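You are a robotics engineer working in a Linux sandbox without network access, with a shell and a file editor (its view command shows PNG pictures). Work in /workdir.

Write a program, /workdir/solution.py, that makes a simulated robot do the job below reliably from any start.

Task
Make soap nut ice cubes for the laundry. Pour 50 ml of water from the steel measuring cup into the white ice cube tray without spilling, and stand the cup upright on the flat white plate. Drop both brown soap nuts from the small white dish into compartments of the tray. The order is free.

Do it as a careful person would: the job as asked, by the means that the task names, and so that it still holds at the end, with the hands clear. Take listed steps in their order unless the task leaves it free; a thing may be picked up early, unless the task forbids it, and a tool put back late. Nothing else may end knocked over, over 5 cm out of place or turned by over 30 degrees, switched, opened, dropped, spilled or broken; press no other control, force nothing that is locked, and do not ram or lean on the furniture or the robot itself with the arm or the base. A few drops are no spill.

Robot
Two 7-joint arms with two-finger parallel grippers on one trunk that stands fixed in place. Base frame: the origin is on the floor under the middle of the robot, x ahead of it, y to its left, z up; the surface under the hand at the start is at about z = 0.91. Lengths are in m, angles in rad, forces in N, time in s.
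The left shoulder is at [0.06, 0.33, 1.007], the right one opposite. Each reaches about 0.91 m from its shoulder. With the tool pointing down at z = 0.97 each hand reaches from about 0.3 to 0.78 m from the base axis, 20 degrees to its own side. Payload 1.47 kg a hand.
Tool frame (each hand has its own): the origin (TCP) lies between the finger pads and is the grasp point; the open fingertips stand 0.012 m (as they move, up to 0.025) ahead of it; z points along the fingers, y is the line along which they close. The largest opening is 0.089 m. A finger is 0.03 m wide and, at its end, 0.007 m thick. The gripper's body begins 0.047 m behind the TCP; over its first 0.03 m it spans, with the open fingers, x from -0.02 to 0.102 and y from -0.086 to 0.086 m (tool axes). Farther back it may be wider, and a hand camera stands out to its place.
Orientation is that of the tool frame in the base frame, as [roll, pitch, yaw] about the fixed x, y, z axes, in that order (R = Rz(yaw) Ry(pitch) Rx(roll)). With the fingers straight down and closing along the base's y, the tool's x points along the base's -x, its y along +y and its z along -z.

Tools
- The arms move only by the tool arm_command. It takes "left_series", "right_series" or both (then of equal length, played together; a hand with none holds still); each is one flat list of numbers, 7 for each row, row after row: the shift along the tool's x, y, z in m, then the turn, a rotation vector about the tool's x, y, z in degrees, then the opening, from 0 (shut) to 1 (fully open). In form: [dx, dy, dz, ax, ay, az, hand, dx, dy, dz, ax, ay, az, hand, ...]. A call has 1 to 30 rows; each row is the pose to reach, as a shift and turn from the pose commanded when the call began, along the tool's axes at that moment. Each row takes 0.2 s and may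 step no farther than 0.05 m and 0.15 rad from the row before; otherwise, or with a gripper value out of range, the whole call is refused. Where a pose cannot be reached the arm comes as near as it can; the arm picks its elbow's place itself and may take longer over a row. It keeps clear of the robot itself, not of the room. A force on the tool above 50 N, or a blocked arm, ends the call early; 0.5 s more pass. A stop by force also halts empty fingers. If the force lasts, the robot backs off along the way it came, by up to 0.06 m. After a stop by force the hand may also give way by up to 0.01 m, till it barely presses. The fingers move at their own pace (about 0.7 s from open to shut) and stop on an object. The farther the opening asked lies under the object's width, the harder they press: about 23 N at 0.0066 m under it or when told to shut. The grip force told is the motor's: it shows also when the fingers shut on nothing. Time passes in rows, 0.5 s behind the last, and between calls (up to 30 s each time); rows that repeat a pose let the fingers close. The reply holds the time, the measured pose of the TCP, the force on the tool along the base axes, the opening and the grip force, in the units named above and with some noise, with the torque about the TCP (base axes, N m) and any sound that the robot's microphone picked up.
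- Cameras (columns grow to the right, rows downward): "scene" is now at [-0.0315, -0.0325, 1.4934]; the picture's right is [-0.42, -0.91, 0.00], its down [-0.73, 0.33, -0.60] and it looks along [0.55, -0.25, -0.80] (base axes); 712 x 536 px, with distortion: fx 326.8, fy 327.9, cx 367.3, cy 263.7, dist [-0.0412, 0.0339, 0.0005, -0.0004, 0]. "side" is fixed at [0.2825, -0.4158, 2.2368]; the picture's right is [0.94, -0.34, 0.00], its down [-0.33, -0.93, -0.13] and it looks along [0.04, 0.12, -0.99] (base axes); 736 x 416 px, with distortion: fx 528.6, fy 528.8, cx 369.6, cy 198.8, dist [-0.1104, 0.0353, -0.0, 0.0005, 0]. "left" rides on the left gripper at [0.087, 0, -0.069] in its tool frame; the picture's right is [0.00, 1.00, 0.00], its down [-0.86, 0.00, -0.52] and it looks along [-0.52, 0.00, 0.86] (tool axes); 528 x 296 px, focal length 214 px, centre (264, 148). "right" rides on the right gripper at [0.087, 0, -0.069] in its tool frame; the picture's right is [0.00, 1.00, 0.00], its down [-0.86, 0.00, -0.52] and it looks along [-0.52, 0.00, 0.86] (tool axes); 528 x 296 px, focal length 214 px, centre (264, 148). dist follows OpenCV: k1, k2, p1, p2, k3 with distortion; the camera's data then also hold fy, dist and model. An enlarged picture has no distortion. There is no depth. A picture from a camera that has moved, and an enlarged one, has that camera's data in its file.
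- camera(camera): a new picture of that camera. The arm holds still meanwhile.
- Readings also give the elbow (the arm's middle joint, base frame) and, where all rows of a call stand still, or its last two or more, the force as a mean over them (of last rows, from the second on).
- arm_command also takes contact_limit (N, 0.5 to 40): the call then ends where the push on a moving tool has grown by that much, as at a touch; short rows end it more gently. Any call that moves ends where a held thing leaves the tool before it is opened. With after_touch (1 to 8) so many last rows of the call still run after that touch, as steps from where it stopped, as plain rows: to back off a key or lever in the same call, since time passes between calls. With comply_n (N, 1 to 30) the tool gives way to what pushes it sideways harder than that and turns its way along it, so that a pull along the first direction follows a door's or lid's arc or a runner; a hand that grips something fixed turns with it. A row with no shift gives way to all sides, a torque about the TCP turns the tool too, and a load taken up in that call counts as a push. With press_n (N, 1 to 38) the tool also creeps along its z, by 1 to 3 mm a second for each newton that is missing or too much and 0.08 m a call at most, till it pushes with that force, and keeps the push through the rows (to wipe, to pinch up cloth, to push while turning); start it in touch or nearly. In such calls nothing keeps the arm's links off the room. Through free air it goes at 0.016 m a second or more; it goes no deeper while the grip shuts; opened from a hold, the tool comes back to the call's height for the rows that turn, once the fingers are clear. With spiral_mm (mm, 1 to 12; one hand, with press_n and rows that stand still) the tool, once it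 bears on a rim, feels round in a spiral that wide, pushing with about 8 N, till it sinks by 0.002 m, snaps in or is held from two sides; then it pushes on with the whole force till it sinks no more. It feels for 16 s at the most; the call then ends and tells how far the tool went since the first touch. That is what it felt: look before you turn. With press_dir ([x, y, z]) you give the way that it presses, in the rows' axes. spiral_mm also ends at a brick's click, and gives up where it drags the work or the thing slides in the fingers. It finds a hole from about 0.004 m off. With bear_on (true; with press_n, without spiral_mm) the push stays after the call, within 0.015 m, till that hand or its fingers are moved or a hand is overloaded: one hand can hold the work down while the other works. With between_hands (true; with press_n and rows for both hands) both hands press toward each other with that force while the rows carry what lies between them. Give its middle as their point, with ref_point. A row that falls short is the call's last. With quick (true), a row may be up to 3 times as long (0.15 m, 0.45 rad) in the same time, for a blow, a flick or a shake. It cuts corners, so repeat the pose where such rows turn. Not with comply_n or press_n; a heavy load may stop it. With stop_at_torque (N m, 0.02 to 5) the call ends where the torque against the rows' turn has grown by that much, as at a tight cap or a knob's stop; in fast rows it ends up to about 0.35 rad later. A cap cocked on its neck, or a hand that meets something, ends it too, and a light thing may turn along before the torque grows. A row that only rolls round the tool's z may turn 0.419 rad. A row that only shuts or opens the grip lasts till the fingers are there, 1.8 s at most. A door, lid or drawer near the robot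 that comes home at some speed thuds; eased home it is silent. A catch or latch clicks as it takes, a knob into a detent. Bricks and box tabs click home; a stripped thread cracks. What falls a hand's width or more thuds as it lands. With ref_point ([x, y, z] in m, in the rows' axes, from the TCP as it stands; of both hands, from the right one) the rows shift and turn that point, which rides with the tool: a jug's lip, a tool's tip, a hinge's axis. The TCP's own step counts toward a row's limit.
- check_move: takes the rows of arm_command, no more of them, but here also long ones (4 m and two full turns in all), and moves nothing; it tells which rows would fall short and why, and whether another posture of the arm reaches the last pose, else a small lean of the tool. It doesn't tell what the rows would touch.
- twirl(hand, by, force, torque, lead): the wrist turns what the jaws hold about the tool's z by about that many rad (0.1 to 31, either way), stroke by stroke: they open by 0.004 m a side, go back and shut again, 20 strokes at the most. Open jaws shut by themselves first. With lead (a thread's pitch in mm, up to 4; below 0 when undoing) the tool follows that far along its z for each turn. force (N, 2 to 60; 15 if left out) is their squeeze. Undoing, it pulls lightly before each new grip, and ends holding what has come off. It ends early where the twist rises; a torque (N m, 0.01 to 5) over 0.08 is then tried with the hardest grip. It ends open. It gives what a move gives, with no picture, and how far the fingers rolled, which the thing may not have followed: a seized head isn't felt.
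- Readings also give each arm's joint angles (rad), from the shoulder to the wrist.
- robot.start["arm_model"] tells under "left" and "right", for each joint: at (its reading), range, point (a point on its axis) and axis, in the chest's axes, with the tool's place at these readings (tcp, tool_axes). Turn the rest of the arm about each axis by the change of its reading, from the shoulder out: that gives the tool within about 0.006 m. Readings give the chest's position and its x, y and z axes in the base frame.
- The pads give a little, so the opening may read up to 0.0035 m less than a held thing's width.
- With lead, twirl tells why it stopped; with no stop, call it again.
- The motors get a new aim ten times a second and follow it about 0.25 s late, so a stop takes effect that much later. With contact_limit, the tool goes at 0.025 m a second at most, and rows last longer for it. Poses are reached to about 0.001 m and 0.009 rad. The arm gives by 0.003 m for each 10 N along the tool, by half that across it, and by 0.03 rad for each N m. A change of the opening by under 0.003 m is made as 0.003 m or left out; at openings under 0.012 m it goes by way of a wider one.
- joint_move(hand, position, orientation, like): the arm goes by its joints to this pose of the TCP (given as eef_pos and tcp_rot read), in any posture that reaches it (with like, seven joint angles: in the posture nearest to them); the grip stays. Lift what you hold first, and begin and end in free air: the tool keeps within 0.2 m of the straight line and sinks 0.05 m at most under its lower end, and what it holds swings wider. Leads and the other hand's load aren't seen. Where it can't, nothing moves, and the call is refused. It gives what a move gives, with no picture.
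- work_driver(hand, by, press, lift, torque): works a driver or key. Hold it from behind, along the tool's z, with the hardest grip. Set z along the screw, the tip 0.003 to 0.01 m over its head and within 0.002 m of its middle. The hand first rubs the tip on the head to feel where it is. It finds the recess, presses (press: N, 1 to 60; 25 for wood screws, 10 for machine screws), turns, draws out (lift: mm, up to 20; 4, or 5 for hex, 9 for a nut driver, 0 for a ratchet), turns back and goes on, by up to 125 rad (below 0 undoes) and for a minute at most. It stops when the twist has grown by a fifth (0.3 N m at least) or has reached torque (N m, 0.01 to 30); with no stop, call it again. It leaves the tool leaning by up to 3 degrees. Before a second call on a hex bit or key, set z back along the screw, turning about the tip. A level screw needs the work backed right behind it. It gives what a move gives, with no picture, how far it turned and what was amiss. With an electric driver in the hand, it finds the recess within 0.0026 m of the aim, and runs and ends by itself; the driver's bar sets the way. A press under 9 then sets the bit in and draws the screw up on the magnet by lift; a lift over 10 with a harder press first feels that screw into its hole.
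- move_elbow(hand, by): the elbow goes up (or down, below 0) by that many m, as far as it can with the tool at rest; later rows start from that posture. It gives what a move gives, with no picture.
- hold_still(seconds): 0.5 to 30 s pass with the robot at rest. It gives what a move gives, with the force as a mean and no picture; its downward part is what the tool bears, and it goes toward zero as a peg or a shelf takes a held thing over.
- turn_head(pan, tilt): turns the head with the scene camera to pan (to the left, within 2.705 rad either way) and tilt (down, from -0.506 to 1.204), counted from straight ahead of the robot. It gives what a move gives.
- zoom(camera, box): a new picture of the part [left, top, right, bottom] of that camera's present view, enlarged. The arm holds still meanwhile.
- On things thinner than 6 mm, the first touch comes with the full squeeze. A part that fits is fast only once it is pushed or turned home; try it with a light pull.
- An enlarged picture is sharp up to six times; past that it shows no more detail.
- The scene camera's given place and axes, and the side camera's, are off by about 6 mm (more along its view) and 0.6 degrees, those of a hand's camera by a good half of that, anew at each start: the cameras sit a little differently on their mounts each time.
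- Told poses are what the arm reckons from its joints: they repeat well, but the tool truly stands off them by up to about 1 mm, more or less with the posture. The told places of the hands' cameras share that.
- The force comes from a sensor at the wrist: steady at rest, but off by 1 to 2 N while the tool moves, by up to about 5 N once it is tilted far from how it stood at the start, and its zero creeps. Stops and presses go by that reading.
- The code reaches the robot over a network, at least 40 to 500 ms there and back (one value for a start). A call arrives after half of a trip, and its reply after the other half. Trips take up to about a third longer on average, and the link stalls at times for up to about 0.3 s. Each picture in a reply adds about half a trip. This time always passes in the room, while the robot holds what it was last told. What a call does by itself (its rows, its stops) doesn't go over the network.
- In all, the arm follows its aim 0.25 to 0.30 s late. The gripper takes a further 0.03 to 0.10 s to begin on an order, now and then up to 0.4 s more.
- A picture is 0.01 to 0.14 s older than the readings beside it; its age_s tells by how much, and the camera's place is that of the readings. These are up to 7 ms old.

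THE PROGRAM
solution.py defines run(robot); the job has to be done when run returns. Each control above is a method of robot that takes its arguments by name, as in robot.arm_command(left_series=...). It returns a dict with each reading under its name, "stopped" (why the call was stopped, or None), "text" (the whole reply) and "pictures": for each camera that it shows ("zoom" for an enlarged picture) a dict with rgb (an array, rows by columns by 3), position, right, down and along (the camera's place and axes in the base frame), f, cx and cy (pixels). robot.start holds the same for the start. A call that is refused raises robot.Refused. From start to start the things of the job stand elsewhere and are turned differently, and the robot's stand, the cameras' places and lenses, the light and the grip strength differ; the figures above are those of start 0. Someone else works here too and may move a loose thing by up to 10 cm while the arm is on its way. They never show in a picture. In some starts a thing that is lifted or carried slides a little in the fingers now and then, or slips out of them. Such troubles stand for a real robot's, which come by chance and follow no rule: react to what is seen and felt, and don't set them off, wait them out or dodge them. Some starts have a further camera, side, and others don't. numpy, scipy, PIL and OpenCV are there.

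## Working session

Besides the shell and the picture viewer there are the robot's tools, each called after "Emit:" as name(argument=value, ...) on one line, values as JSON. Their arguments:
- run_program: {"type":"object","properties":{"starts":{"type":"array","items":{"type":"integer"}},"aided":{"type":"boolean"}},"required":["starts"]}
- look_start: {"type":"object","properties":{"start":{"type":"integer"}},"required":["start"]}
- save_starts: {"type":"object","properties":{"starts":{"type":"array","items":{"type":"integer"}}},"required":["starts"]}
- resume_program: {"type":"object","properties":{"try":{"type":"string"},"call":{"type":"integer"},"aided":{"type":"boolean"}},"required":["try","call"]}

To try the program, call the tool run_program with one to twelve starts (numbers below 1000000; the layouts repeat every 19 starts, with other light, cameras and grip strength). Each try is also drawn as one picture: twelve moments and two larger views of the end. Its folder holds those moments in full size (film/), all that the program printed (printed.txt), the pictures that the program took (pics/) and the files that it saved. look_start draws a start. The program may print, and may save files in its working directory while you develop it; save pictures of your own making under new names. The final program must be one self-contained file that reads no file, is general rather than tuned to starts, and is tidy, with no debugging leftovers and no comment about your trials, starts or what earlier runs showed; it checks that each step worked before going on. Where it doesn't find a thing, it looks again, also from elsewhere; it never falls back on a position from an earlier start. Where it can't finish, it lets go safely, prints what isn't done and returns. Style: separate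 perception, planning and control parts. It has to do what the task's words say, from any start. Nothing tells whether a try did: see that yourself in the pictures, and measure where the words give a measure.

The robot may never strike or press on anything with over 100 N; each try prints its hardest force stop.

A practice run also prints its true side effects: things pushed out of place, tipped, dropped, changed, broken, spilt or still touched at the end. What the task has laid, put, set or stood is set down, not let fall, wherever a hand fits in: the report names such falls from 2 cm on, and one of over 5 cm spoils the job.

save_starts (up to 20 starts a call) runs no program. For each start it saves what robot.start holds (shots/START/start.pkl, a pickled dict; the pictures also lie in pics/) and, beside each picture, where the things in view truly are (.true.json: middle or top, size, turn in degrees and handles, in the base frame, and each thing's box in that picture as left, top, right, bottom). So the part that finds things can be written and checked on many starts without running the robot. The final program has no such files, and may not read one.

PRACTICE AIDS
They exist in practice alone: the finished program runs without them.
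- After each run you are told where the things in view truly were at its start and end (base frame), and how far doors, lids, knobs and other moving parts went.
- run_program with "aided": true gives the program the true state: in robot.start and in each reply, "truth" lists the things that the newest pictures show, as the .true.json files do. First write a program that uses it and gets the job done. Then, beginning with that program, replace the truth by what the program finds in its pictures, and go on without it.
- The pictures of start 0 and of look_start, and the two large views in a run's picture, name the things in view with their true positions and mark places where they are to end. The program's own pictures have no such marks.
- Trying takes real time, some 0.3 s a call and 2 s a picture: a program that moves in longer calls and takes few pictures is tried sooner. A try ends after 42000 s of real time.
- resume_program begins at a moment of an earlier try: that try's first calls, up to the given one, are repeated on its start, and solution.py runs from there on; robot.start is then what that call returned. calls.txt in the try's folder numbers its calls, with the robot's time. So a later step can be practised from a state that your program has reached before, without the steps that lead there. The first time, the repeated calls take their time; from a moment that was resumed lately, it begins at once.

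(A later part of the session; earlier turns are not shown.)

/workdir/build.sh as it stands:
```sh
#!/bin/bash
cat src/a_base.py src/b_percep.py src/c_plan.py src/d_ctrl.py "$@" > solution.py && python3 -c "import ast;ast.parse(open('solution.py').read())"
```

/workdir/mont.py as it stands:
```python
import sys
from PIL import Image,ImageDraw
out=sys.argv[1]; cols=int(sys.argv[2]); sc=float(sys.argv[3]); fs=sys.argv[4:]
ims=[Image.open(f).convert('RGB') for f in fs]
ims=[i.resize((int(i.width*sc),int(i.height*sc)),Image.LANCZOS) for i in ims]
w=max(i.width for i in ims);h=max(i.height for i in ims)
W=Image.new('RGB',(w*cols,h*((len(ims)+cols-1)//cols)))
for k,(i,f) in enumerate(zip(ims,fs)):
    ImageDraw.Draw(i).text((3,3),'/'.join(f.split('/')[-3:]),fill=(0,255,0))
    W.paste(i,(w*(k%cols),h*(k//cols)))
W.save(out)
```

```bash
cd /workdir && sed -n 1,330p src/d_ctrl.py
```

```text
# ------------------------------------------------------------------------------------------
# Control
# ------------------------------------------------------------------------------------------

HELD_BACK = 1.14          # a brisk pour leaves this many times the water that its tilt would keep
WATER_SLACK = 7.0         # a smaller lack isn't made up for
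SURVEY = [((0.46, -0.25, 1.24), 0, 28), ((0.40, -0.33, 1.15), -75, 45),   # TCP, yaw, lean (degrees)
          ((0.42, -0.22, 1.09), -20, 5), ((0.38, -0.28, 1.13), 70, 15)]
SURVEY_SHIFTS = [(0.0, 0.0, 0.0), (-0.05, 0.07, 0.02), (0.03, -0.03, 0.05)]


class Slipped(Failure):
    """The held thing has left the fingers."""


class Hand:
    """One arm's commands and its latest readings."""

    def __init__(self, robot, side):
        self.robot, self.side = robot, side
        self.read(robot.start)
        self.opening = min(self.width, FULL_OPENING)

    def read(self, reply):
        self.pose = Pose(np.array(reply[f"{self.side}_eef_pos"]),
                         Rotation.from_euler("xyz", reply[f"{self.side}_tcp_rot"]).as_matrix())
        self.joints = np.array(reply[f"{self.side}_joint angles"])
        self.width = reply[f"{self.side}_width"]
        return reply["stopped"] if "stopped" in reply else None

    def send(self, poses, **options):
        """Run rows through these poses; returns why they were stopped, or None."""
        while poses:
            poses = lines(self.pose, *poses, step=0.048, swing=0.145)
            rows, back = [], self.pose.inverse()
            for pose in poses[:30]:
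                step = back * pose
                rows += [*step.p, *np.degrees(rotation_vector(step.R)), self.opening / FULL_OPENING]
            stopped = self.read(self.robot.arm_command(
                **{f"{self.side}_series": [float(number) for number in rows]}, **options))
            if stopped and "left the tool" in stopped:
                raise Slipped(stopped)
            if stopped:
                return stopped
            poses = poses[30:]
        return None

    def move(self, poses):
        """Go through these poses and come to rest at the last."""
        stopped = self.send([*poses, poses[-1]])
        if stopped:
            raise Failure(stopped)
        if np.linalg.norm(self.pose.p - poses[-1].p) > 0.006 or self.pose.angle_to(poses[-1]) > 0.05:
            raise Failure("the arm fell short of its aim")

    def go(self, pose, step=0.04):
        self.move(line(self.pose, pose, step))

    def rise(self, height):
        self.go(self.pose.shifted(height * UP), step=0.015)

    def feel(self, pose):
        """Go slowly toward pose; returns how far short of it a touch stopped the hand."""
        self.send(line(self.pose, pose, step=0.005), contact_limit=3.0)
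        return float(np.linalg.norm(self.pose.p - pose.p))

    def grip(self, opening):
        self.opening = opening
        self.send([self.pose] * 2)

    def wait(self, seconds):
        self.read(self.robot.hold_still(seconds=seconds))

    def travel(self, route):
        self.opening = route.opening
        self.move(route.rows)
        if route.staging is not None:
            stopped = self.read(self.robot.joint_move(
                hand=self.side, position=route.staging.p.tolist(), like=route.posture.tolist(),
                orientation=Rotation.from_matrix(route.staging.R).as_euler("xyz").tolist()))
            if stopped:
                raise Failure(stopped)
            self.move(route.last_rows)


class Job:
    """The steps of the job. The right hand does them all; the left one makes room."""

    def __init__(self, robot):
        self.robot = robot
        start = robot.start
        self.chest = Pose(np.array(start["chest position"]), nearest_rotation(np.transpose(start["chest axes"])))
        self.hand, self.arm = Hand(robot, "right"), Arm(start["arm_model"]["right"], self.chest)
        self.start_pose = self.hand.pose
        # Until they have been seen, the wall and the things at the back are taken to be close.
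        self.scene = Scene(wall=self.arm.shoulder[1] - 0.22, back=0.66)
        self.mount = upright(np.zeros(3))
        self.first_views = []
        self.hold = None            # set while the cup is in the hand
        self.refuge = None          # the last free place at which the cup in the hand could stand
        self.used_cells = set()     # cells over which a nut has been let go
        self.filled = Counter()     # nuts seen in each cell
        self.nuts_left = []         # nuts seen elsewhere
        self.water = 0.0            # ml in the cup
        self.fill = None            # ml in the cup before the pouring began

    # Looking and getting about

    def look(self):
        reply = self.robot.camera(camera="right")
        blockers = [self.hand.pose.apply(body) for body in finger_bodies(self.hand.width)]
        if self.hold:
            blockers.append(self.held_cup.apply(cup_points(0.0)[:-2] * [1.1, 1.1, 1.0]))
        return View(reply["pictures"]["right"], self.mount, blockers)

    def zoom_on_cup(self, cup):
        """An enlarged picture of the part of the view in which a cup at this pose would be."""
        lens = View(self.robot.start["pictures"]["right"], self.mount)
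        lens.camera = self.hand.pose * self.start_pose.inverse() * lens.camera
        pixels = lens.project(cup.apply(ring(CUP_RADIUS + 0.008, 24)[0]))
        size = np.array(lens.free.shape[::-1])
        box = [*np.clip(pixels.min(0), 0, size - 40), *np.clip(pixels.max(0), 40, size)]
        reply = self.robot.zoom(camera="right", box=[int(edge) for edge in box])
        return View(reply["pictures"]["zoom"], self.mount)

    def take_first(self, options):
        """Travel the route of the first option (route, ...) that the robot accepts; returns the option."""
        for option in options:
            try:
                self.hand.travel(option[0])
                return option
            except self.robot.Refused:
                if len(option[0].rows) > 1:   # the hand has moved, so the other routes are stale
                    raise Failure("a joint move was refused") from None
        return None

    def reach(self, goals, opening=FULL_OPENING):
        """Bring the empty hand to the first of goals that it can get to."""
        options = ((route, goal) for goal in goals
                   for route in routes(self.arm, self.scene, self.hand.joints, goal, opening))
        taken = self.take_first(options)
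        if taken is None:
            raise Failure("the hand can't get to where it is needed")
        return taken[1]

    def park_left_arm(self):
        left = Hand(self.robot, "left")
        shoulder = Arm(self.robot.start["arm_model"]["left"], self.chest).shoulder
        swing = 0.35 - bearing(left.pose.p - shoulder)
        left.go(Pose(at_height(shoulder + 0.3 * heading(0.35), COUNTER_Z + 0.31), turn(UP * swing) @ left.pose.R))

    def survey_views(self, shift=(0.0, 0.0, 0.0)):
        views = []
        for place, yaw, lean in SURVEY:
            self.reach([Pose(np.add(place, shift), tool_rotation(np.radians(yaw), np.radians(lean)))])
            views.append(self.look())
        return views

    def survey(self):
        """Learn the camera's mount and where the wall and the things are."""
        self.park_left_arm()
        views = []
        for shift in SURVEY_SHIFTS:
            latest = self.survey_views(shift)
            views += latest
            self.first_views = self.first_views or latest
            self.mount, agreeing = calibrate(views)
            found = [find_wall(latest), *(find_white(outline, latest) for outline in (TRAY, DISH, PLATE)),
                     find_cup(latest, WORK_AREA)]
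            if agreeing >= 40 and all(thing is not None for thing in found):
                wall, tray, dish, plate, rim = found
                self.scene = Scene(wall, plate.p[0] + PLATE_RADIUS + 0.015, tray, dish, plate,
                                   upright(rim, find_handle(latest, rim)[0]))
                return
        raise Failure("the things of the job weren't all found")

    def update(self, outline, view):
        """Take over the place that a view shows for the tray, dish or plate; tells whether it does."""
        pose = find_white(outline, [view], getattr(self.scene, outline.name))
        if pose is not None:
            setattr(self.scene, outline.name, pose)
        return pose is not None

    def look_down_on(self, outline, spot=(0.0, 0.0, 0.0)):
        """A view from above this spot of the tray, dish or plate, wherever that may have been moved."""
        for shift in SURVEY_SHIFTS:
            for _ in range(2):
                last = getattr(self.scene, outline.name)
                self.reach(viewpoints_above(last.apply(spot) + [-0.015, 0, 0], 0.25))
                view = self.look()
                if not self.update(outline, view):
                    break
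                if level_distance(last.p, getattr(self.scene, outline.name).p) < 0.015:
                    return view
            setattr(self.scene, outline.name, find_white(outline, self.survey_views(shift)) or last)
        raise Failure(f"the {outline.name} can't be found")

    # The nuts

    @property
    def nuts_in_tray(self):
        return sum(self.filled.values())

    def count_nuts(self, spot):
        """Note the nuts in the cells round this spot of the tray; returns those that lie on top of it."""
        cells, loose = nuts_at_tray(self.look_down_on(TRAY, spot), self.scene.tray)
        self.filled |= Counter(cells)
        return loose

    def nuts_in_dish(self, view):
        return nuts_in_round(view, self.scene.dish, DISH_RADIUS, DISH_FLOOR)

    def stray_nuts(self):
        """Look for a nut that has gone missing: all along the tray, on the plate and on the counter."""
        for along in (-0.085, 0.0, 0.085):
            loose = self.count_nuts([along, 0.0, 0.0])
            if loose or self.nuts_in_tray >= NUT_COUNT:
                return loose
        on_plate = nuts_in_round(self.look_down_on(PLATE), self.scene.plate, PLATE_RADIUS, PLATE_FLOOR)
        if on_plate and level_distance(self.scene.cup.p, self.scene.plate.p) > PLATE_RADIUS:
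            return on_plate

        def bare(points):
            above = points.reshape(-1, 3) + [0, 0, 0.012]
            return self.scene.clearance(above).reshape(points.shape[:2]) > -0.002

        spot = new_spot(self.first_views, self.survey_views(), bare)
        return [] if spot is None else [spot]

    def pick_nut(self, nuts):
        """Take the nut nearest to the tray; tells whether it is in the fingers."""
        hand = self.hand
        nut, *others = sorted(nuts, key=lambda nut: level_distance(nut, self.scene.tray.p))
        hovers = [grasp.shifted(0.06 * UP) for grasp in nut_grasps(self.scene, nut, others)]
        grasp = self.reach(hovers, NUT_OPENING).shifted(-0.06 * UP)
        if level_distance(nut, self.scene.dish.p) < DISH_RADIUS:
            view = self.look()
            seen = self.nuts_in_dish(view) if self.update(DISH, view) else []
            near = [other for other in seen if level_distance(other, nut) < 0.006]
            if not near:
                return False
            grasp = grasp.shifted(at_height(near[0] - nut, 0.0))
        hand.go(grasp.shifted(0.03 * UP))
        short = hand.feel(grasp)
        if short > 0.001:
            hand.rise(0.0015)
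        if short < 0.008:
            hand.grip(0.0)
        held = short < 0.008 and NUT_RADIUS < hand.width < 3 * NUT_RADIUS
        if not held:
            hand.grip(NUT_OPENING)
            hand.rise(0.05)
        return held

    def drop_nut(self):
        """Carry the nut in the fingers to an empty cell and let it go just above it; returns the cell."""
        hand, scene = self.hand, self.scene
        hand.rise(max(CARRY_Z + fingertip_reach(0.0) - hand.pose.p[2], 0.005))
        cell = cell_for_nut(scene.tray, self.used_cells | set(self.filled), hand.pose.p)
        for _ in range(5):
            goal = over_cell(scene.tray, cell, CARRY_Z, hand.pose.yaw)
            self.carry_nut(goal)
            if not self.update(TRAY, self.look()):
                self.carry_nut(goal.shifted(0.1 * UP))
                self.update(TRAY, self.look())
            elif level_distance(scene.tray.apply(CELLS[cell]), goal.p) < 0.01:
                break
        else:
            raise Failure("the tray can't be found")
        if hand.width < NUT_RADIUS:
            raise Slipped("the nut has left the fingers")
        goal = over_cell(scene.tray, cell, TRAY_TOP + 0.003, hand.pose.yaw)
        hand.go(Pose(at_height(goal.p, hand.pose.p[2]), goal.R))
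        hand.feel(goal)
        hand.grip(hand.width + 0.014)
        self.used_cells.add(cell)
        hand.rise(0.04)
        return cell

    def carry_nut(self, goal):
        here = self.hand.pose
        for lift in (0.0, 0.05):   # over the cup if that is in the way
            via = [here.shifted(lift * UP), goal.shifted(lift * UP)] if lift else []
            rows = lines(here, *via, goal, step=0.025)
            if self.arm.follow(self.hand.joints, rows, self.scene, hand_points(2 * NUT_RADIUS), MOVE_MARGIN) is not None:
                return self.hand.move(rows)
        raise Failure("there is no free way to the tray")

    def move_nuts(self):
        """Take nuts from wherever they lie to the tray, till all are seen in its cells."""
        loose, misses = [], 0
        for _ in range(4 * NUT_COUNT):
            self.nuts_left = loose or self.nuts_in_dish(self.look_down_on(DISH)) or self.stray_nuts()
            loose, misses = [], misses + (not self.nuts_left)
            try:
                if self.nuts_left and self.pick_nut(self.nuts_left):
                    loose = self.count_nuts(CELLS[self.drop_nut()])
            except Slipped:
                self.hand.rise(0.04)
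            if self.nuts_in_tray >= NUT_COUNT:
                return
            if misses == 2:
                break
        raise Failure(f"only {self.nuts_in_tray} of {NUT_COUNT} soap nuts are seen in the tray")

    # The cup

    @property
    def poured(self):
        return 0.0 if self.fill is None else self.fill - self.water

    @property
    def held_cup(self):
        """The pose of the cup in the hand, while the hand holds it upright."""
        cup = self.hand.pose * self.hold.cup
        return upright(cup.p, cup.yaw)

    def close_view_of_cup(self, view):
        """An enlarged picture of the standing cup and its rim, where it was or else nearby."""
        last = self.scene.cup.p
        close = self.zoom_on_cup(self.scene.cup)
        rim = measure_rim(close, last)
        rough = find_cup([view], around(last, 0.12)) if rim is None else None
        if rough is not None:
            close = self.zoom_on_cup(upright(rough))
            rim = measure_rim(close, rough)
        return close, rim
```

```bash
cd /workdir && sed -n 331,630p src/d_ctrl.py
```

```text
    def inspect_cup(self):
        """Find the standing cup, its handle and the water in it, from two sides or more."""
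        views, rims, levels, used, misses = [], [], [], [], 0
        for _ in range(12):
            last = self.scene.cup
            used.append(self.reach(viewpoints_into_cup(last.p, self.hand.pose.yaw, used)).yaw)
            view = self.look()
            close, rim = self.close_view_of_cup(view)
            if rim is None:
                misses += 1
                if misses % 2 == 0:
                    rough = find_cup(self.survey_views(SURVEY_SHIFTS[misses // 2 % 3]), WORK_AREA)
                    self.scene.cup = last if rough is None else upright(rough, last.yaw)
                continue
            if level_distance(rim, last.p) > 0.006:
                views, rims, levels = [], [], []
            views.append(view)
            rims.append(rim)
            yaw, lead = find_handle(views, rim)
            self.scene.cup = upright(np.mean(rims, axis=0), yaw)
            level = water_in(close, rim) if level_distance(rim, last.p) < 0.03 else None
            like = [other for other in levels if level is not None and abs(other - level) < 3.0]
            if like and lead > (0.08 if abs(wrap(yaw - last.yaw)) < 0.1 else 0.2):
                self.water = float(np.mean(like + [level]))
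                return
            levels += [] if level is None else [level]
        raise Failure("the cup can't be found standing upright, or its water can't be seen")

    def cup_unmoved(self):
        """From close to the cup: whether it still stands where it was inspected."""
        view, last = self.look(), self.scene.cup
        if view.sees(last.apply(CUP.points)[None]).mean() < 0.5:
            return True   # out of sight from here, but the hand feels its way
        return search(CUP, [view], around(last.p, 0.005), last.p[2] - CUP.top)[1] > 0.35

    def slide_cup(self):
        """Slide the cup over the counter to where the hand has room to take it."""
        hand = self.hand
        taken = self.take_first(cup_slides(self.arm, self.scene, hand.joints))
        if taken is None:
            raise Failure("there is no room to take the cup")
        _, (grasp, opening, width), cups = taken
        if not self.cup_unmoved():
            return
        if hand.feel(grasp) < 0.004:
            hand.grip(width - 0.005)
            if abs(hand.width - width) < 0.004:
                hand.move(Hold(hand.pose.inverse() * self.scene.cup, 0.0).tool(cups))
                self.scene.cup = cups[-1]
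            hand.grip(opening)
        hand.rise(0.06)

    def take_cup(self, yaw):
        """From above the cup: grasp it across its rim and lift it a little; tells whether that worked."""
        hand = self.hand
        if not self.cup_unmoved():
            return False
        standing = self.scene.cup
        cup, grasp = upright(standing.p, yaw), cup_grasp(standing.p, yaw)
        hand.go(grasp.shifted(0.045 * UP))
        if hand.feel(grasp) < 0.003:
            hand.grip(0.0)
            if abs(hand.width - 2 * CUP_RADIUS) < 0.006:
                sits = hand.pose.inverse() * cup
                self.hold, self.scene.cup = Hold(Pose(sits.p * [1, 0, 1], sits.R), standing.yaw - yaw), None
                self.refuge = cup
                self.carry(glide(self.held_cup, self.held_cup.p + LOW_LIFT * UP))
                if self.check_hold():
                    return True
                self.return_cup()
                return False
            hand.grip(FULL_OPENING)
        hand.rise(0.06)
        return False

    def grips_cup(self):
        return abs(self.hand.width - 2 * CUP_RADIUS) < 0.012

    def check_hold(self):
        """Note how the cup sits in the fingers; tells whether it is seen to sit well."""
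        if not self.grips_cup():
            raise Slipped("the cup has left the fingers")
        expected = self.hand.pose * self.hold.cup
        cup = find_held_cup(self.zoom_on_cup(expected), expected, self.water)
        if cup is not None:
            self.hold = Hold(self.hand.pose.inverse() * cup, self.hold.handle)
        return cup is not None and self.hold.cup.p[2] < -0.003

    def carry(self, cups):
        self.hand.move(self.hold.tool(cups))

    def set_cup_down(self, floor):
        """Lower the cup till it stands on what is under it, at about this height, and let go."""
        cup = self.held_cup
        self.hand.feel(self.hold.tool([upright(at_height(cup.p, floor + CUP_HEIGHT - 0.008), cup.yaw)])[0])
        self.release_cup(max(self.held_cup.p[2] - CUP_HEIGHT, floor))

    def release_cup(self, floor):
        cup = self.held_cup
        self.scene.cup = upright(at_height(cup.p, floor + CUP_HEIGHT), cup.yaw + self.hold.handle)
        self.hold = None
        self.hand.grip(FULL_OPENING)
        self.hand.rise(0.06)

    def bring_cup_to_tray(self, pour):
        """Bring the lifted cup to the pouring place; if it slides too far, set it down instead."""
        scene = self.scene
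        for _ in range(4):
            legs = plan_to_tray(self.arm, scene, self.hand.joints, self.held_cup, self.hold, pour, MOVE_MARGIN)
            if legs is None:
                break
            low, high = legs
            if level_distance(low[-1].p, self.held_cup.p) > 0.005 or low[-1].angle_to(self.held_cup) > 0.02:
                self.carry(low)
                if scene.is_bare(low[-1].p):
                    self.refuge = upright(at_height(low[-1].p, CUP.top), low[-1].yaw)
                if not self.check_hold():
                    break
            self.carry(high)
            self.find_under_cup(TRAY)
            if not self.check_hold():
                break
            place = pouring_place(scene.tray, self.held_cup.yaw)
            if level_distance(place.p, self.held_cup.p) < 0.015:
                self.carry(glide(self.held_cup, place.p))
                return True
        self.return_cup()
        return False

    def return_cup(self):
        """Set the cup down at the last free place that it came by."""
        cup, refuge = self.held_cup, self.refuge
        if level_distance(cup.p, refuge.p) > 0.01:
            up = glide(cup, at_height(cup.p, CARRY_Z + CUP_HEIGHT))
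            self.carry(up + glide(up[-1], at_height(refuge.p, up[-1].p[2]), wrap(refuge.yaw - cup.yaw)))
        self.set_cup_down(refuge.p[2] - CUP_HEIGHT)

    def find_under_cup(self, outline):
        """Update the place of the tray or the plate with the cup in hand, from higher up if need be."""
        cup = self.held_cup
        for rise in (0.0, 0.08, 0.18):
            if rise:
                self.carry(glide(self.held_cup, cup.p + rise * UP))
            if self.update(outline, self.look()):
                if rise:
                    self.carry(glide(self.held_cup, cup.p))
                return
        raise Failure(f"the {outline.name} can't be found")

    def tip_cup(self, pour):
        """Pour and right the cup. If it swings back in the fingers, the hand tips that much farther."""
        place = self.held_cup
        to_ready, over, _ = pour.strokes(self.scene, place, self.hold)
        self.carry(to_ready)
        self.fill = self.fill or self.water
        self.water = water_kept(pour.end) * HELD_BACK
        self.carry(over)
        for _ in range(3):
            before = self.hold.cup
            if not self.check_hold() or self.hold.cup.angle_to(before) < np.radians(1.8):
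                break
            self.carry([tipped(self.scene, place, self.hold, pour.end)])
        self.carry(pour.strokes(self.scene, place, self.hold)[2])

    def stand_cup_on_plate(self):
        for _ in range(4):
            cups = plan_to_plate(self.arm, self.scene, self.hand.joints, self.held_cup, self.hold, MOVE_MARGIN)
            if cups is None:
                raise Failure("there is no free way to the plate")
            self.carry(cups)
            self.find_under_cup(PLATE)
            self.check_hold()
            if level_distance(self.scene.plate.p, self.held_cup.p) < 0.012:
                return self.set_cup_down(PLATE_FLOOR)
        raise Failure("the plate doesn't stay in its place")

    def cup_as_expected(self):
        """One view of the cup just set down: whether it stands there with the water that it should have."""
        cup = self.scene.cup
        self.reach(viewpoints_into_cup(cup.p, self.hand.pose.yaw, []))
        for _ in range(3):   # the water may still be rocking
            view = self.zoom_on_cup(cup)
            rim = measure_rim(view, cup.p)
            level = None if rim is None else water_in(view, rim)
            if level is not None and abs(level - self.water) < WATER_SLACK:
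                self.scene.cup, self.water = upright(rim, cup.yaw), level
                return True
        return False

    def cup_on_plate(self):
        cup = self.scene.cup
        if level_distance(cup.p, self.scene.plate.p) > PLATE_RADIUS:
            return False
        if not self.update(PLATE, self.look()):
            self.look_down_on(PLATE)
        return level_distance(cup.p, self.scene.plate.p) < 0.025

    def next_pour(self):
        """The pour for what the tray still lacks, or None."""
        lack = WATER_WANTED - self.poured
        if lack < WATER_SLACK or self.water < 3.0:
            return None
        return Pour(tilt_keeping(self.water), tilt_keeping((self.water - lack) / HELD_BACK))

    def pour_water(self):
        """Pour and stand the cup on the plate, till the level in it shows that enough has run out."""
        for _ in range(12):
            self.inspect_cup()
            pour = self.next_pour()
            if pour is None and self.cup_on_plate():
                return
            taken = self.take_first(cup_hovers(self.arm, self.scene, self.hand.joints, pour))
            try:
                if taken is None:
                    self.slide_cup()
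                elif self.take_cup(taken[1]) and (pour is None or self.bring_cup_to_tray(pour)):
                    if pour:
                        self.tip_cup(pour)
                    self.stand_cup_on_plate()
                    if self.cup_as_expected() and self.next_pour() is None and self.cup_on_plate():
                        return
            except Slipped:
                self.let_go()
        raise Failure("the cup couldn't be poured and stood on the plate")

    # Ending

    def put_cup_away(self):
        """Right the cup in the hand and stand it on the plate, else where it came by, else on the spot."""
        for way in (self.stand_cup_on_plate, self.return_cup, lambda: self.set_cup_down(COUNTER_Z)):
            self.hand.wait(0.5)   # fingers that have lost the cup take a while to shut
            if self.hold is None or not self.grips_cup():
                break
            try:
                cup = self.held_cup
                if cup.angle_to(self.hand.pose * self.hold.cup) > 0.05:
                    righted = upright(at_height(cup.p, CARRY_Z + CUP_HEIGHT + 0.01), cup.yaw)
                    self.hand.move(line(self.hand.pose, self.hold.tool([righted])[0], 0.01, 0.1))
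                way()
            except (Failure, self.robot.Refused):
                continue
        if self.hold:
            self.release_cup(COUNTER_Z)

    def let_go(self):
        """Set down whatever is in the hand, and take the hand up out of the way."""
        hand = self.hand
        if self.hold:
            return self.put_cup_away()
        if hand.opening == 0.0 and hand.width > NUT_RADIUS:
            hand.feel(Pose(at_height(hand.pose.p, COUNTER_Z + fingertip_reach(0.0)), hand.pose.R))
        hand.grip(max(NUT_OPENING, hand.opening if hand.opening < 0.05 else FULL_OPENING))
        hand.rise(0.05)

    def clear_hand(self):
        place, yaw, lean = SURVEY[0]
        self.reach([Pose(np.array(place), tool_rotation(np.radians(yaw), np.radians(lean)))])


def run(robot):
    job = Job(robot)

    def attempt(step):
        """Returns what went wrong in a step, after letting go, or None."""
        try:
            step()
            return None
        except (Failure, robot.Refused) as trouble:
            try:
                job.let_go()
            except (Failure, robot.Refused):
                pass
            return str(trouble)

    trouble = attempt(job.survey) and attempt(job.survey)
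    if trouble:
        print(f"Nothing is done: {trouble}.")
        return
    nut_trouble = attempt(job.move_nuts)
    water_trouble = attempt(job.pour_water) and attempt(job.pour_water)
    if nut_trouble and job.nuts_left:   # the cup may have been in the way
        nut_trouble = attempt(job.move_nuts)
    if nut_trouble or water_trouble:
        attempt(job.clear_hand)
    print(f"Soap nuts in the tray: {job.nuts_in_tray}. Water poured: about {job.poured:.0f} ml.")
    if nut_trouble:
        print(f"Not done: dropping both soap nuts into the tray ({nut_trouble}).")
    if water_trouble:
        print(f"Not done: pouring {WATER_WANTED:.0f} ml and standing the cup on the plate ({water_trouble}).")
    elif abs(job.poured - WATER_WANTED) > 2 * WATER_SLACK:
        print(f"Not done: the water in the tray is not {WATER_WANTED:.0f} ml.")
```

```bash
cd /workdir && ./build.sh src/z_log.py && ls runs | tail -20 && cat runs/025_start1036/log.txt | cut -c1-170
```

```text
022_start1008
023_start1016
024_start1012
024_start1018
024_start1021
024_start1035
025_start1026
025_start1027
025_start1028
025_start1029
025_start1030
025_start1032
025_start1033
025_start1034
025_start1036
025_start1038
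025_start1041
025_start1042
026_start1030
027_start1038
22.3 calibrate() [(-0.0008,0.0026,0.0015|0),358]
22.3 find_wall() -0.6580
22.3 find_cup() [0.222, -0.3, 0.9617]
22.3 find_handle() [2.8449,0.1634]
22.3 survey() 
update tray True (0.3734,-0.2074,0.9420|98)
28.3 nuts_at_tray() [[],[]]
update dish True (0.5838,-0.1516,0.9400|0)
33.0 nuts_in_round() [[0.5737, -0.16, 0.924],[0.6164, -0.1723, 0.924]]
update dish True (0.5858,-0.1520,0.9400|0)
34.9 nuts_in_round() [[0.5739, -0.1596, 0.924],[0.6167, -0.1725, 0.924]]
38.1 feel((0.5739,-0.1596,0.9410|0)) 0.0005
grip 0.000 -> 0.0184 at (0.5740,-0.1594,0.9413|-0)
39.5 pick_nut([[0.5737, -0.16, 0.924],[0.6164, -0.1723, 0.924]]) True
update tray True (0.3732,-0.2070,0.9420|97)
45.9 feel((0.3862,-0.1347,0.9700|7)) 0.0002
grip 0.032 -> 0.0329 at (0.3863,-0.1345,0.9697|7)
48.5 drop_nut() 
update tray True (0.3735,-0.2070,0.9420|98)
50.4 nuts_at_tray() [[[0.3863, -0.1347, 0.942]],[]]
update dish True (0.5840,-0.1517,0.9400|0)
53.0 nuts_in_round() [[0.6169, -0.1725, 0.924]]
update dish True (0.5865,-0.1533,0.9400|0)
55.1 nuts_in_round() [[0.6172, -0.1722, 0.924]]
58.1 feel((0.6172,-0.1722,0.9410|-30)) 0.0013
grip 0.000 -> 0.0156 at (0.6176,-0.1721,0.9433|-30)
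60.5 pick_nut([[0.6169, -0.1725, 0.924]]) True
update tray True (0.3736,-0.2062,0.9420|98)
67.3 feel((0.4049,-0.2727,0.9700|8)) 0.0008
grip 0.030 -> 0.0299 at (0.4050,-0.2724,0.9699|8)
69.9 drop_nut() 
update tray True (0.3732,-0.2072,0.9420|98)
71.7 nuts_at_tray() [[[0.386, -0.1349, 0.942],[0.4045, -0.2737, 0.942]],[]]
71.7 move_nuts() 
74.2 measure_rim() 
74.2 find_cup() [0.314, -0.214, 0.9937]
74.2 measure_rim() 
77.2 measure_rim() 
77.2 find_cup() [0.286, -0.262, 0.9617]
77.2 measure_rim() 
93.3 find_cup() [0.424, -0.608, 0.9677]
96.8 measure_rim() [0.4236, -0.6134, 0.9617]
96.8 find_handle() [2.4609,0.4548]
96.8 water_in() 88.7593
99.4 measure_rim() [0.4234, -0.6139, 0.962]
99.4 find_handle() [2.4609,0.4746]
99.4 water_in() 88.7593
99.4 inspect_cup() 
99.4 next_pour() Pour(37.4,58.4)
102.3 cup_unmoved() True
105.7 feel((0.3536,-0.5570,0.9757|141)) 0.0006
grip 0.014 -> 0.0196 at (0.3531,-0.5570,0.9757|141)
grip 0.036 -> 0.0361 at (0.3530,-0.4909,0.9757|141)
112.4 slide_cup() 
113.7 measure_rim() [0.4228, -0.5487, 0.9622]
113.7 find_handle() [2.4609,0.5782]
113.7 water_in() 87.6310
116.2 measure_rim() [0.4229, -0.5483, 0.9624]
116.2 find_handle() [2.4609,0.4873]
116.2 water_in() 88.3832
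116.2 inspect_cup() 
116.2 next_pour() Pour(37.6,58.7)
121.4 cup_unmoved() True
125.1 feel((0.4229,-0.5485,0.9483|-39)) 0.0004
grip 0.000 -> 0.0775 at (0.4225,-0.5487,0.9479|-39)
128.3 find_held_cup() (0.4231,-0.5496,0.9746|-39)
128.3 check_hold() True
   sits [0.8, -0.0, -0.1] pitch 0.3 width 0.0775 water 88.0
128.3 take_cup(-0.6807) True
131.7 find_held_cup() (0.3805,-0.4014,0.9622|7)
131.7 check_hold() False
   sits [9.1, 1.2, -13.6] pitch 0.1 width 0.0780 water 88.0
138.6 feel((0.4158,-0.5440,0.9539|-39)) 0.0079
grip 0.089 -> 0.0888 at (0.4155,-0.5441,0.9619|-38)
141.6 set_cup_down(0.9106) 
141.6 return_cup() 
141.6 bring_cup_to_tray(Pour(37.6,58.7)) False
143.6 measure_rim() [0.4231, -0.5492, 0.9617]
143.6 find_handle() [2.4435,0.3568]
143.6 water_in() 88.3832
146.2 measure_rim() [0.423, -0.549, 0.962]
146.2 find_handle() [2.4435,0.3138]
146.2 water_in() 88.3832
146.2 inspect_cup() 
146.2 next_pour() Pour(37.5,58.6)
149.7 cup_unmoved() True
153.2 feel((0.4231,-0.5491,0.9478|-40)) 0.0006
grip 0.000 -> 0.0775 at (0.4236,-0.5489,0.9478|-40)
156.3 find_held_cup() (0.4243,-0.5495,0.9742|-40)
156.3 check_hold() True
   sits [1.0, -0.0, -0.5] pitch 0.7 width 0.0775 water 88.4
156.3 take_cup(-0.6981) True
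159.8 find_held_cup() (0.3730,-0.4036,0.9749|7)
159.8 check_hold() True
   sits [0.7, 0.6, 0.1] pitch 0.6 width 0.0775 water 88.4
update tray True (0.3737,-0.2073,0.9420|98)
163.5 find_held_cup() (0.3062,-0.2162,1.0058|8)
163.5 check_hold() True
   sits [1.3, 0.6, 0.0] pitch 0.4 width 0.0775 water 88.4
165.2 bring_cup_to_tray(Pour(37.5,58.6)) True
169.9 find_held_cup() (0.3234,-0.2141,0.9929|8)
169.9 check_hold() True
   sits [0.4, 0.6, -1.4] pitch 0.3 width 0.0775 water 38.4
172.5 tip_cup(Pour(37.5,58.6)) 
update plate True (0.6556,-0.3325,0.9300|0)
176.9 find_held_cup() (0.6544,-0.3329,1.0062|7)
176.9 check_hold() True
   sits [0.7, 1.2, 0.0] pitch -0.1 width 0.0775 water 38.4
179.9 feel((0.6539,-0.3342,0.9457|8)) 0.0081
grip 0.089 -> 0.0888 at (0.6535,-0.3333,0.9537|8)
183.1 set_cup_down(0.9160) 
183.1 stand_cup_on_plate() 
185.9 measure_rim() [0.6542, -0.3329, 0.9678]
185.9 water_in() 37.2338
185.9 cup_as_expected() True
185.9 next_pour() 
update plate True (0.6528,-0.3353,0.9300|0)
185.9 cup_on_plate() True
185.9 pour_water() 
```

```bash
cd /workdir && cat runs/025_start1029/log.txt | cut -c1-170; ls runs/025_start1029
```

```text
23.6 calibrate() [(0.0017,-0.0026,-0.0029|-0),399]
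23.6 find_wall() -0.6100
23.6 find_cup() [0.224, -0.3, 0.9617]
23.6 find_handle() [2.8100,0.0843]
23.6 survey() 
update tray True (0.3539,-0.2185,0.9420|98)
30.1 nuts_at_tray() [[],[]]
update dish True (0.5349,-0.1039,0.9400|0)
35.4 nuts_in_round() [[0.5249, -0.1105, 0.924],[0.568, -0.123, 0.924]]
update dish True (0.5375,-0.1028,0.9400|0)
37.6 nuts_in_round() [[0.5259, -0.1103, 0.924],[0.5683, -0.1233, 0.924]]
41.0 feel((0.5259,-0.1103,0.9410|0)) 0.0007
grip 0.000 -> 0.0185 at (0.5264,-0.1101,0.9407|0)
42.3 pick_nut([[0.5249, -0.1105, 0.924],[0.568, -0.123, 0.924]]) True
update tray True (0.3529,-0.2187,0.9420|98)
49.1 feel((0.3656,-0.1464,0.9700|8)) 0.0007
grip 0.033 -> 0.0328 at (0.3650,-0.1462,0.9700|8)
51.9 drop_nut() 
update tray True (0.3537,-0.2184,0.9420|98)
53.9 nuts_at_tray() [[[0.3664, -0.146, 0.942]],[]]
update dish True (0.5361,-0.1042,0.9400|0)
56.7 nuts_in_round() [[0.5678, -0.1231, 0.924]]
update dish True (0.5376,-0.1042,0.9400|0)
59.1 nuts_in_round() [[0.5678, -0.1232, 0.924]]
62.5 feel((0.5678,-0.1232,0.9410|-30)) 0.0014
grip 0.000 -> 0.0155 at (0.5684,-0.1234,0.9431|-30)
65.1 pick_nut([[0.5678, -0.1231, 0.924]]) True
update tray True (0.3530,-0.2175,0.9420|98)
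72.5 feel((0.3845,-0.2839,0.9700|8)) 0.0005
grip 0.029 -> 0.0288 at (0.3847,-0.2837,0.9704|8)
75.4 drop_nut() 
update tray True (0.3537,-0.2185,0.9420|98)
77.3 nuts_at_tray() [[[0.3663, -0.1461, 0.942],[0.3851, -0.2849, 0.942]],[]]
77.3 move_nuts() 
80.0 measure_rim() 
80.0 find_cup() [0.168, -0.398, 0.9817]
80.0 measure_rim() 
83.4 measure_rim() 
83.4 find_cup() [0.342, -0.262, 0.9617]
83.4 measure_rim() 
97.5 find_cup() [0.296, -0.56, 0.9617]
102.7 measure_rim() [0.2981, -0.5637, 0.9617]
102.7 find_handle() [0.2793,0.8563]
102.7 water_in() 93.6486
105.8 measure_rim() [0.2979, -0.5644, 0.9617]
105.8 find_handle() [0.2793,0.9004]
105.8 water_in() 93.6486
105.8 inspect_cup() 
105.8 next_pour() Pour(36.0,56.1)
111.1 cup_unmoved() True
114.5 feel((0.3845,-0.5392,0.9756|16)) 0.0002
grip 0.014 -> 0.0195 at (0.3846,-0.5392,0.9758|16)
grip 0.036 -> 0.0359 at (0.2964,-0.4099,0.9767|91)
124.2 slide_cup() 
125.5 measure_rim() [0.2982, -0.4982, 0.9623]
125.5 find_handle() [1.6057,0.7811]
125.5 water_in() 92.5203
128.5 measure_rim() [0.2976, -0.4983, 0.9629]
128.5 find_handle() [1.6057,0.6885]
128.5 water_in() 92.1442
128.5 inspect_cup() 
128.5 next_pour() Pour(36.3,56.7)
138.7 cup_unmoved() True
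142.6 feel((0.2979,-0.4983,0.9486|-88)) 0.0004
grip 0.000 -> 0.0777 at (0.2978,-0.4987,0.9488|-88)
145.9 find_held_cup() (0.2971,-0.4996,0.9746|-88)
145.9 check_hold() True
   sits [0.8, -0.0, -0.2] pitch 0.1 width 0.0777 water 92.3
145.9 take_cup(-1.5359) True
149.9 find_held_cup() (0.3230,-0.4245,0.9739|-142)
149.9 check_hold() True
   sits [1.7, -1.2, -0.7] pitch 0.7 width 0.0777 water 92.3
update tray True (0.3520,-0.2189,0.9420|98)
154.6 find_held_cup() (0.4119,-0.1745,1.0068|-142)
154.6 check_hold() True
   sits [1.7, -0.6, -0.2] pitch 0.1 width 0.0777 water 92.3
156.7 bring_cup_to_tray(Pour(36.3,56.7)) True
161.6 find_held_cup() (0.3963,-0.1850,0.9991|-143)
161.6 check_hold() True
   sits [0.2, -1.2, -0.7] pitch -0.2 width 0.0777 water 42.3
164.4 tip_cup(Pour(36.3,56.7)) 
update plate True (0.6040,-0.2863,0.9300|0)
167.8 find_held_cup() (0.6071,-0.2846,1.0054|-96)
167.8 check_hold() True
   sits [0.5, -0.0, -0.7] pitch -0.2 width 0.0777 water 42.3
171.1 feel((0.6072,-0.2841,0.9464|-96)) 0.0085
grip 0.089 -> 0.0888 at (0.6073,-0.2841,0.9549|-96)
174.1 set_cup_down(0.9160) 
174.1 stand_cup_on_plate() 
176.1 measure_rim() [0.6071, -0.2849, 0.9685]
176.1 water_in() 40.9948
176.1 cup_as_expected() True
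176.1 next_pour() 
update plate True (0.6046,-0.2852,0.9300|0)
176.1 cup_on_plate() True
176.1 pour_water() 
calls.txt
film
film.png
log.txt
pics
printed.txt
solution.py
```

```bash
cd /workdir && ls runs/025_start1036/pics | head -20; cat dev.py; cat /tmp/t7.py; grep -h "find_cup" runs/02[45]_*/log.txt | head -60
```

```text
000_left.json
000_left.png
000_right.json
000_right.png
000_scene.json
000_scene.png
000_side.json
000_side.png
004_right.json
004_right.png
009_right.json
009_right.png
011_right.json
011_right.png
016_right.json
016_right.png
019_right.json
019_right.png
023_right.json
023_right.png
import pickle,glob,time,sys,json,os; sys.path.insert(0,"/workdir")
exec(''.join(open('/workdir/src/'+f).read() for f in ('a_base.py','b_percep.py','c_plan.py')))
from PIL import Image
NOM=Pose(np.zeros(3),np.eye(3))
def mkview(r,mount=NOM,extra=()):
    t=Pose(r[2],r[3]); return View(r[1],mount,[t.apply(b) for b in finger_bodies(r[4])]+list(extra))
def truth(rec):
    T={}
    for r in rec:
        for t in r[5] or []:
            if t['name']=='soap nut':
                if all(np.linalg.norm(np.subtract(t['centre'],n))>0.005 for n in T.setdefault('nuts',[])): T['nuts'].append(np.array(t['centre']))
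            else: T.setdefault(t['name'],t)
    c=T['measuring cup']; y=np.radians(c['yaw'])
    return dict(cup=upright(at_height(np.array(c['centre'])-0.0435*heading(y),0.961),y),nuts=T.get('nuts'),
      **{k:upright(T[n]['centre'],np.radians(T[n]['yaw'])) for k,n in (('tray','ice cube tray'),('plate','side plate'),('dish','soap nut dish'))})
np.set_printoptions(precision=1,suppress=True,linewidth=200)
exec(open('/workdir/dev.py').read())
M={k:Pose(*v) for k,v in pickle.load(open('/tmp/mounts.pkl','rb')).items()}
for s,m in M.items():
    rec=pickle.load(open(f'runs/010_start{s}/rec.pkl','rb')); T=truth(rec); V=[mkview(r,m) for r in rec]
    tr=upright(at_height(T['tray'].p,TRAY_TOP),T['tray'].yaw); d=upright(at_height(T['dish'].p,DISH_TOP))
    n=nuts_in_round(V[4],d,DISH_RADIUS,DISH_FLOOR)
    print(s,[sum(map(len,nuts_at_tray(V[k],tr))) for k in (0,1,2,3,5)],[len(nuts_in_round(V[k],d,DISH_RADIUS,DISH_FLOOR)) for k in (0,3,4)],[min(((a-b)[:2]*1000 for b in T['nuts']),key=np.linalg.norm) for a in n],(find_cup(V[:3],WORK_AREA)-T['cup'].p)*1000,(find_cup([V[6]],around(T['cup'].p,.12))-T['cup'].p)*1000)
22.4 find_cup() [0.384, -0.512, 0.9617]
19.1 find_cup() [0.346, -0.454, 0.9617]
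21.0 find_cup() [0.37, -0.554, 0.9677]
19.9 find_cup() [0.378, -0.242, 0.9617]
21.9 find_cup() [0.304, -0.458, 0.9617]
18.4 find_cup() [0.388, -0.516, 0.9617]
19.6 find_cup() [0.376, -0.51, 0.9677]
23.6 find_cup() [0.224, -0.3, 0.9617]
80.0 find_cup() [0.168, -0.398, 0.9817]
83.4 find_cup() [0.342, -0.262, 0.9617]
97.5 find_cup() [0.296, -0.56, 0.9617]
23.0 find_cup() [0.454, -0.6, 0.9677]
141.3 find_cup() [0.6858, -0.4222, 0.9817]
144.7 find_cup() [0.7118, -0.3622, 0.9617]
163.8 find_cup() [0.202, -0.278, 0.9677]
166.8 find_cup() [0.088, -0.172, 0.9617]
170.0 find_cup() [0.194, -0.168, 0.9937]
186.0 find_cup() [0.638, -0.184, 0.9617]
191.4 find_cup() [0.548, -0.15, 0.9937]
194.7 find_cup() [0.542, -0.158, 0.9937]
213.7 find_cup() [0.222, -0.3, 0.9617]
218.7 find_cup() [0.11, -0.286, 0.9937]
222.0 find_cup() [0.324, -0.276, 0.9937]
236.7 find_cup() [0.214, -0.272, 0.9817]
244.2 find_cup() [0.314, -0.338, 0.9937]
246.5 find_cup() [0.314, -0.338, 0.9937]
264.3 find_cup() [0.224, -0.314, 0.9677]
266.9 find_cup() [0.3, -0.394, 0.9817]
270.2 find_cup() [0.286, -0.26, 0.9617]
286.1 find_cup() [0.224, -0.3, 0.9617]
293.5 find_cup() [0.3, -0.408, 0.9677]
296.9 find_cup() [0.322, -0.308, 0.9817]
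316.0 find_cup() [0.214, -0.272, 0.9817]
318.4 find_cup() [0.276, -0.184, 0.9617]
321.7 find_cup() [0.324, -0.228, 0.9677]
337.2 find_cup() [0.638, -0.184, 0.9617]
343.1 find_cup() [0.546, -0.156, 0.9937]
354.2 find_cup() [0.544, -0.194, 0.9817]
370.2 find_cup() [0.224, -0.302, 0.9617]
374.6 find_cup() [0.296, -0.386, 0.9617]
377.9 find_cup() [0.336, -0.252, 0.9937]
396.1 find_cup() [0.214, -0.272, 0.9817]
400.4 find_cup() [0.306, -0.21, 0.9937]
409.9 find_cup() [0.332, -0.248, 0.9817]
425.5 find_cup() [0.222, -0.314, 0.9617]
428.0 find_cup() [0.278, -0.248, 0.9677]
431.4 find_cup() [0.112, -0.2, 0.9677]
444.8 find_cup() [0.224, -0.3, 0.9617]
19.4 find_cup() [0.396, -0.524, 0.9617]
23.0 find_cup() [0.388, -0.616, 0.9617]
27.4 find_cup() [0.324, -0.484, 0.9617]
22.3 find_cup() [0.222, -0.3, 0.9617]
74.2 find_cup() [0.314, -0.214, 0.9937]
77.2 find_cup() [0.286, -0.262, 0.9617]
93.3 find_cup() [0.424, -0.608, 0.9677]
22.7 find_cup() [0.332, -0.404, 0.9617]
20.4 find_cup() [0.444, -0.404, 0.9617]
21.6 find_cup() [0.44, -0.554, 0.9617]
```

```bash
cd /workdir && python3 mont.py v/a.png 2 1.5 runs/025_start1036/pics/{004,009,011,016}_right.png && head -12 runs/024_start1035/log.txt | cut -c1-150; grep -n "measure_rim" runs/024_start1035/log.txt | head -3
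```

```text
19.9 calibrate() [(0.0015,-0.0012,0.0005|0),678]
19.9 find_wall() -0.5620
19.9 find_cup() [0.378, -0.242, 0.9617]
19.9 find_handle() [-2.6005,0.6893]
19.9 survey() 
update tray True (0.3752,0.0012,0.9420|99)
29.6 nuts_at_tray() [[],[]]
update dish True (0.5360,-0.0544,0.9400|0)
32.7 nuts_in_round() [[0.5237, -0.0575, 0.924],[0.5682, -0.0738, 0.924]]
update dish True (0.5370,-0.0543,0.9400|0)
35.0 nuts_in_round() [[0.5229, -0.0584, 0.924],[0.5679, -0.0749, 0.924]]
38.4 feel((0.5229,-0.0584,0.9410|0)) 0.0004
35:78.8 measure_rim() [0.3774, -0.2403, 0.962]
38:81.9 measure_rim() [0.3772, -0.2403, 0.962]
70:127.0 measure_rim() [0.6069, -0.2345, 0.9681]
```

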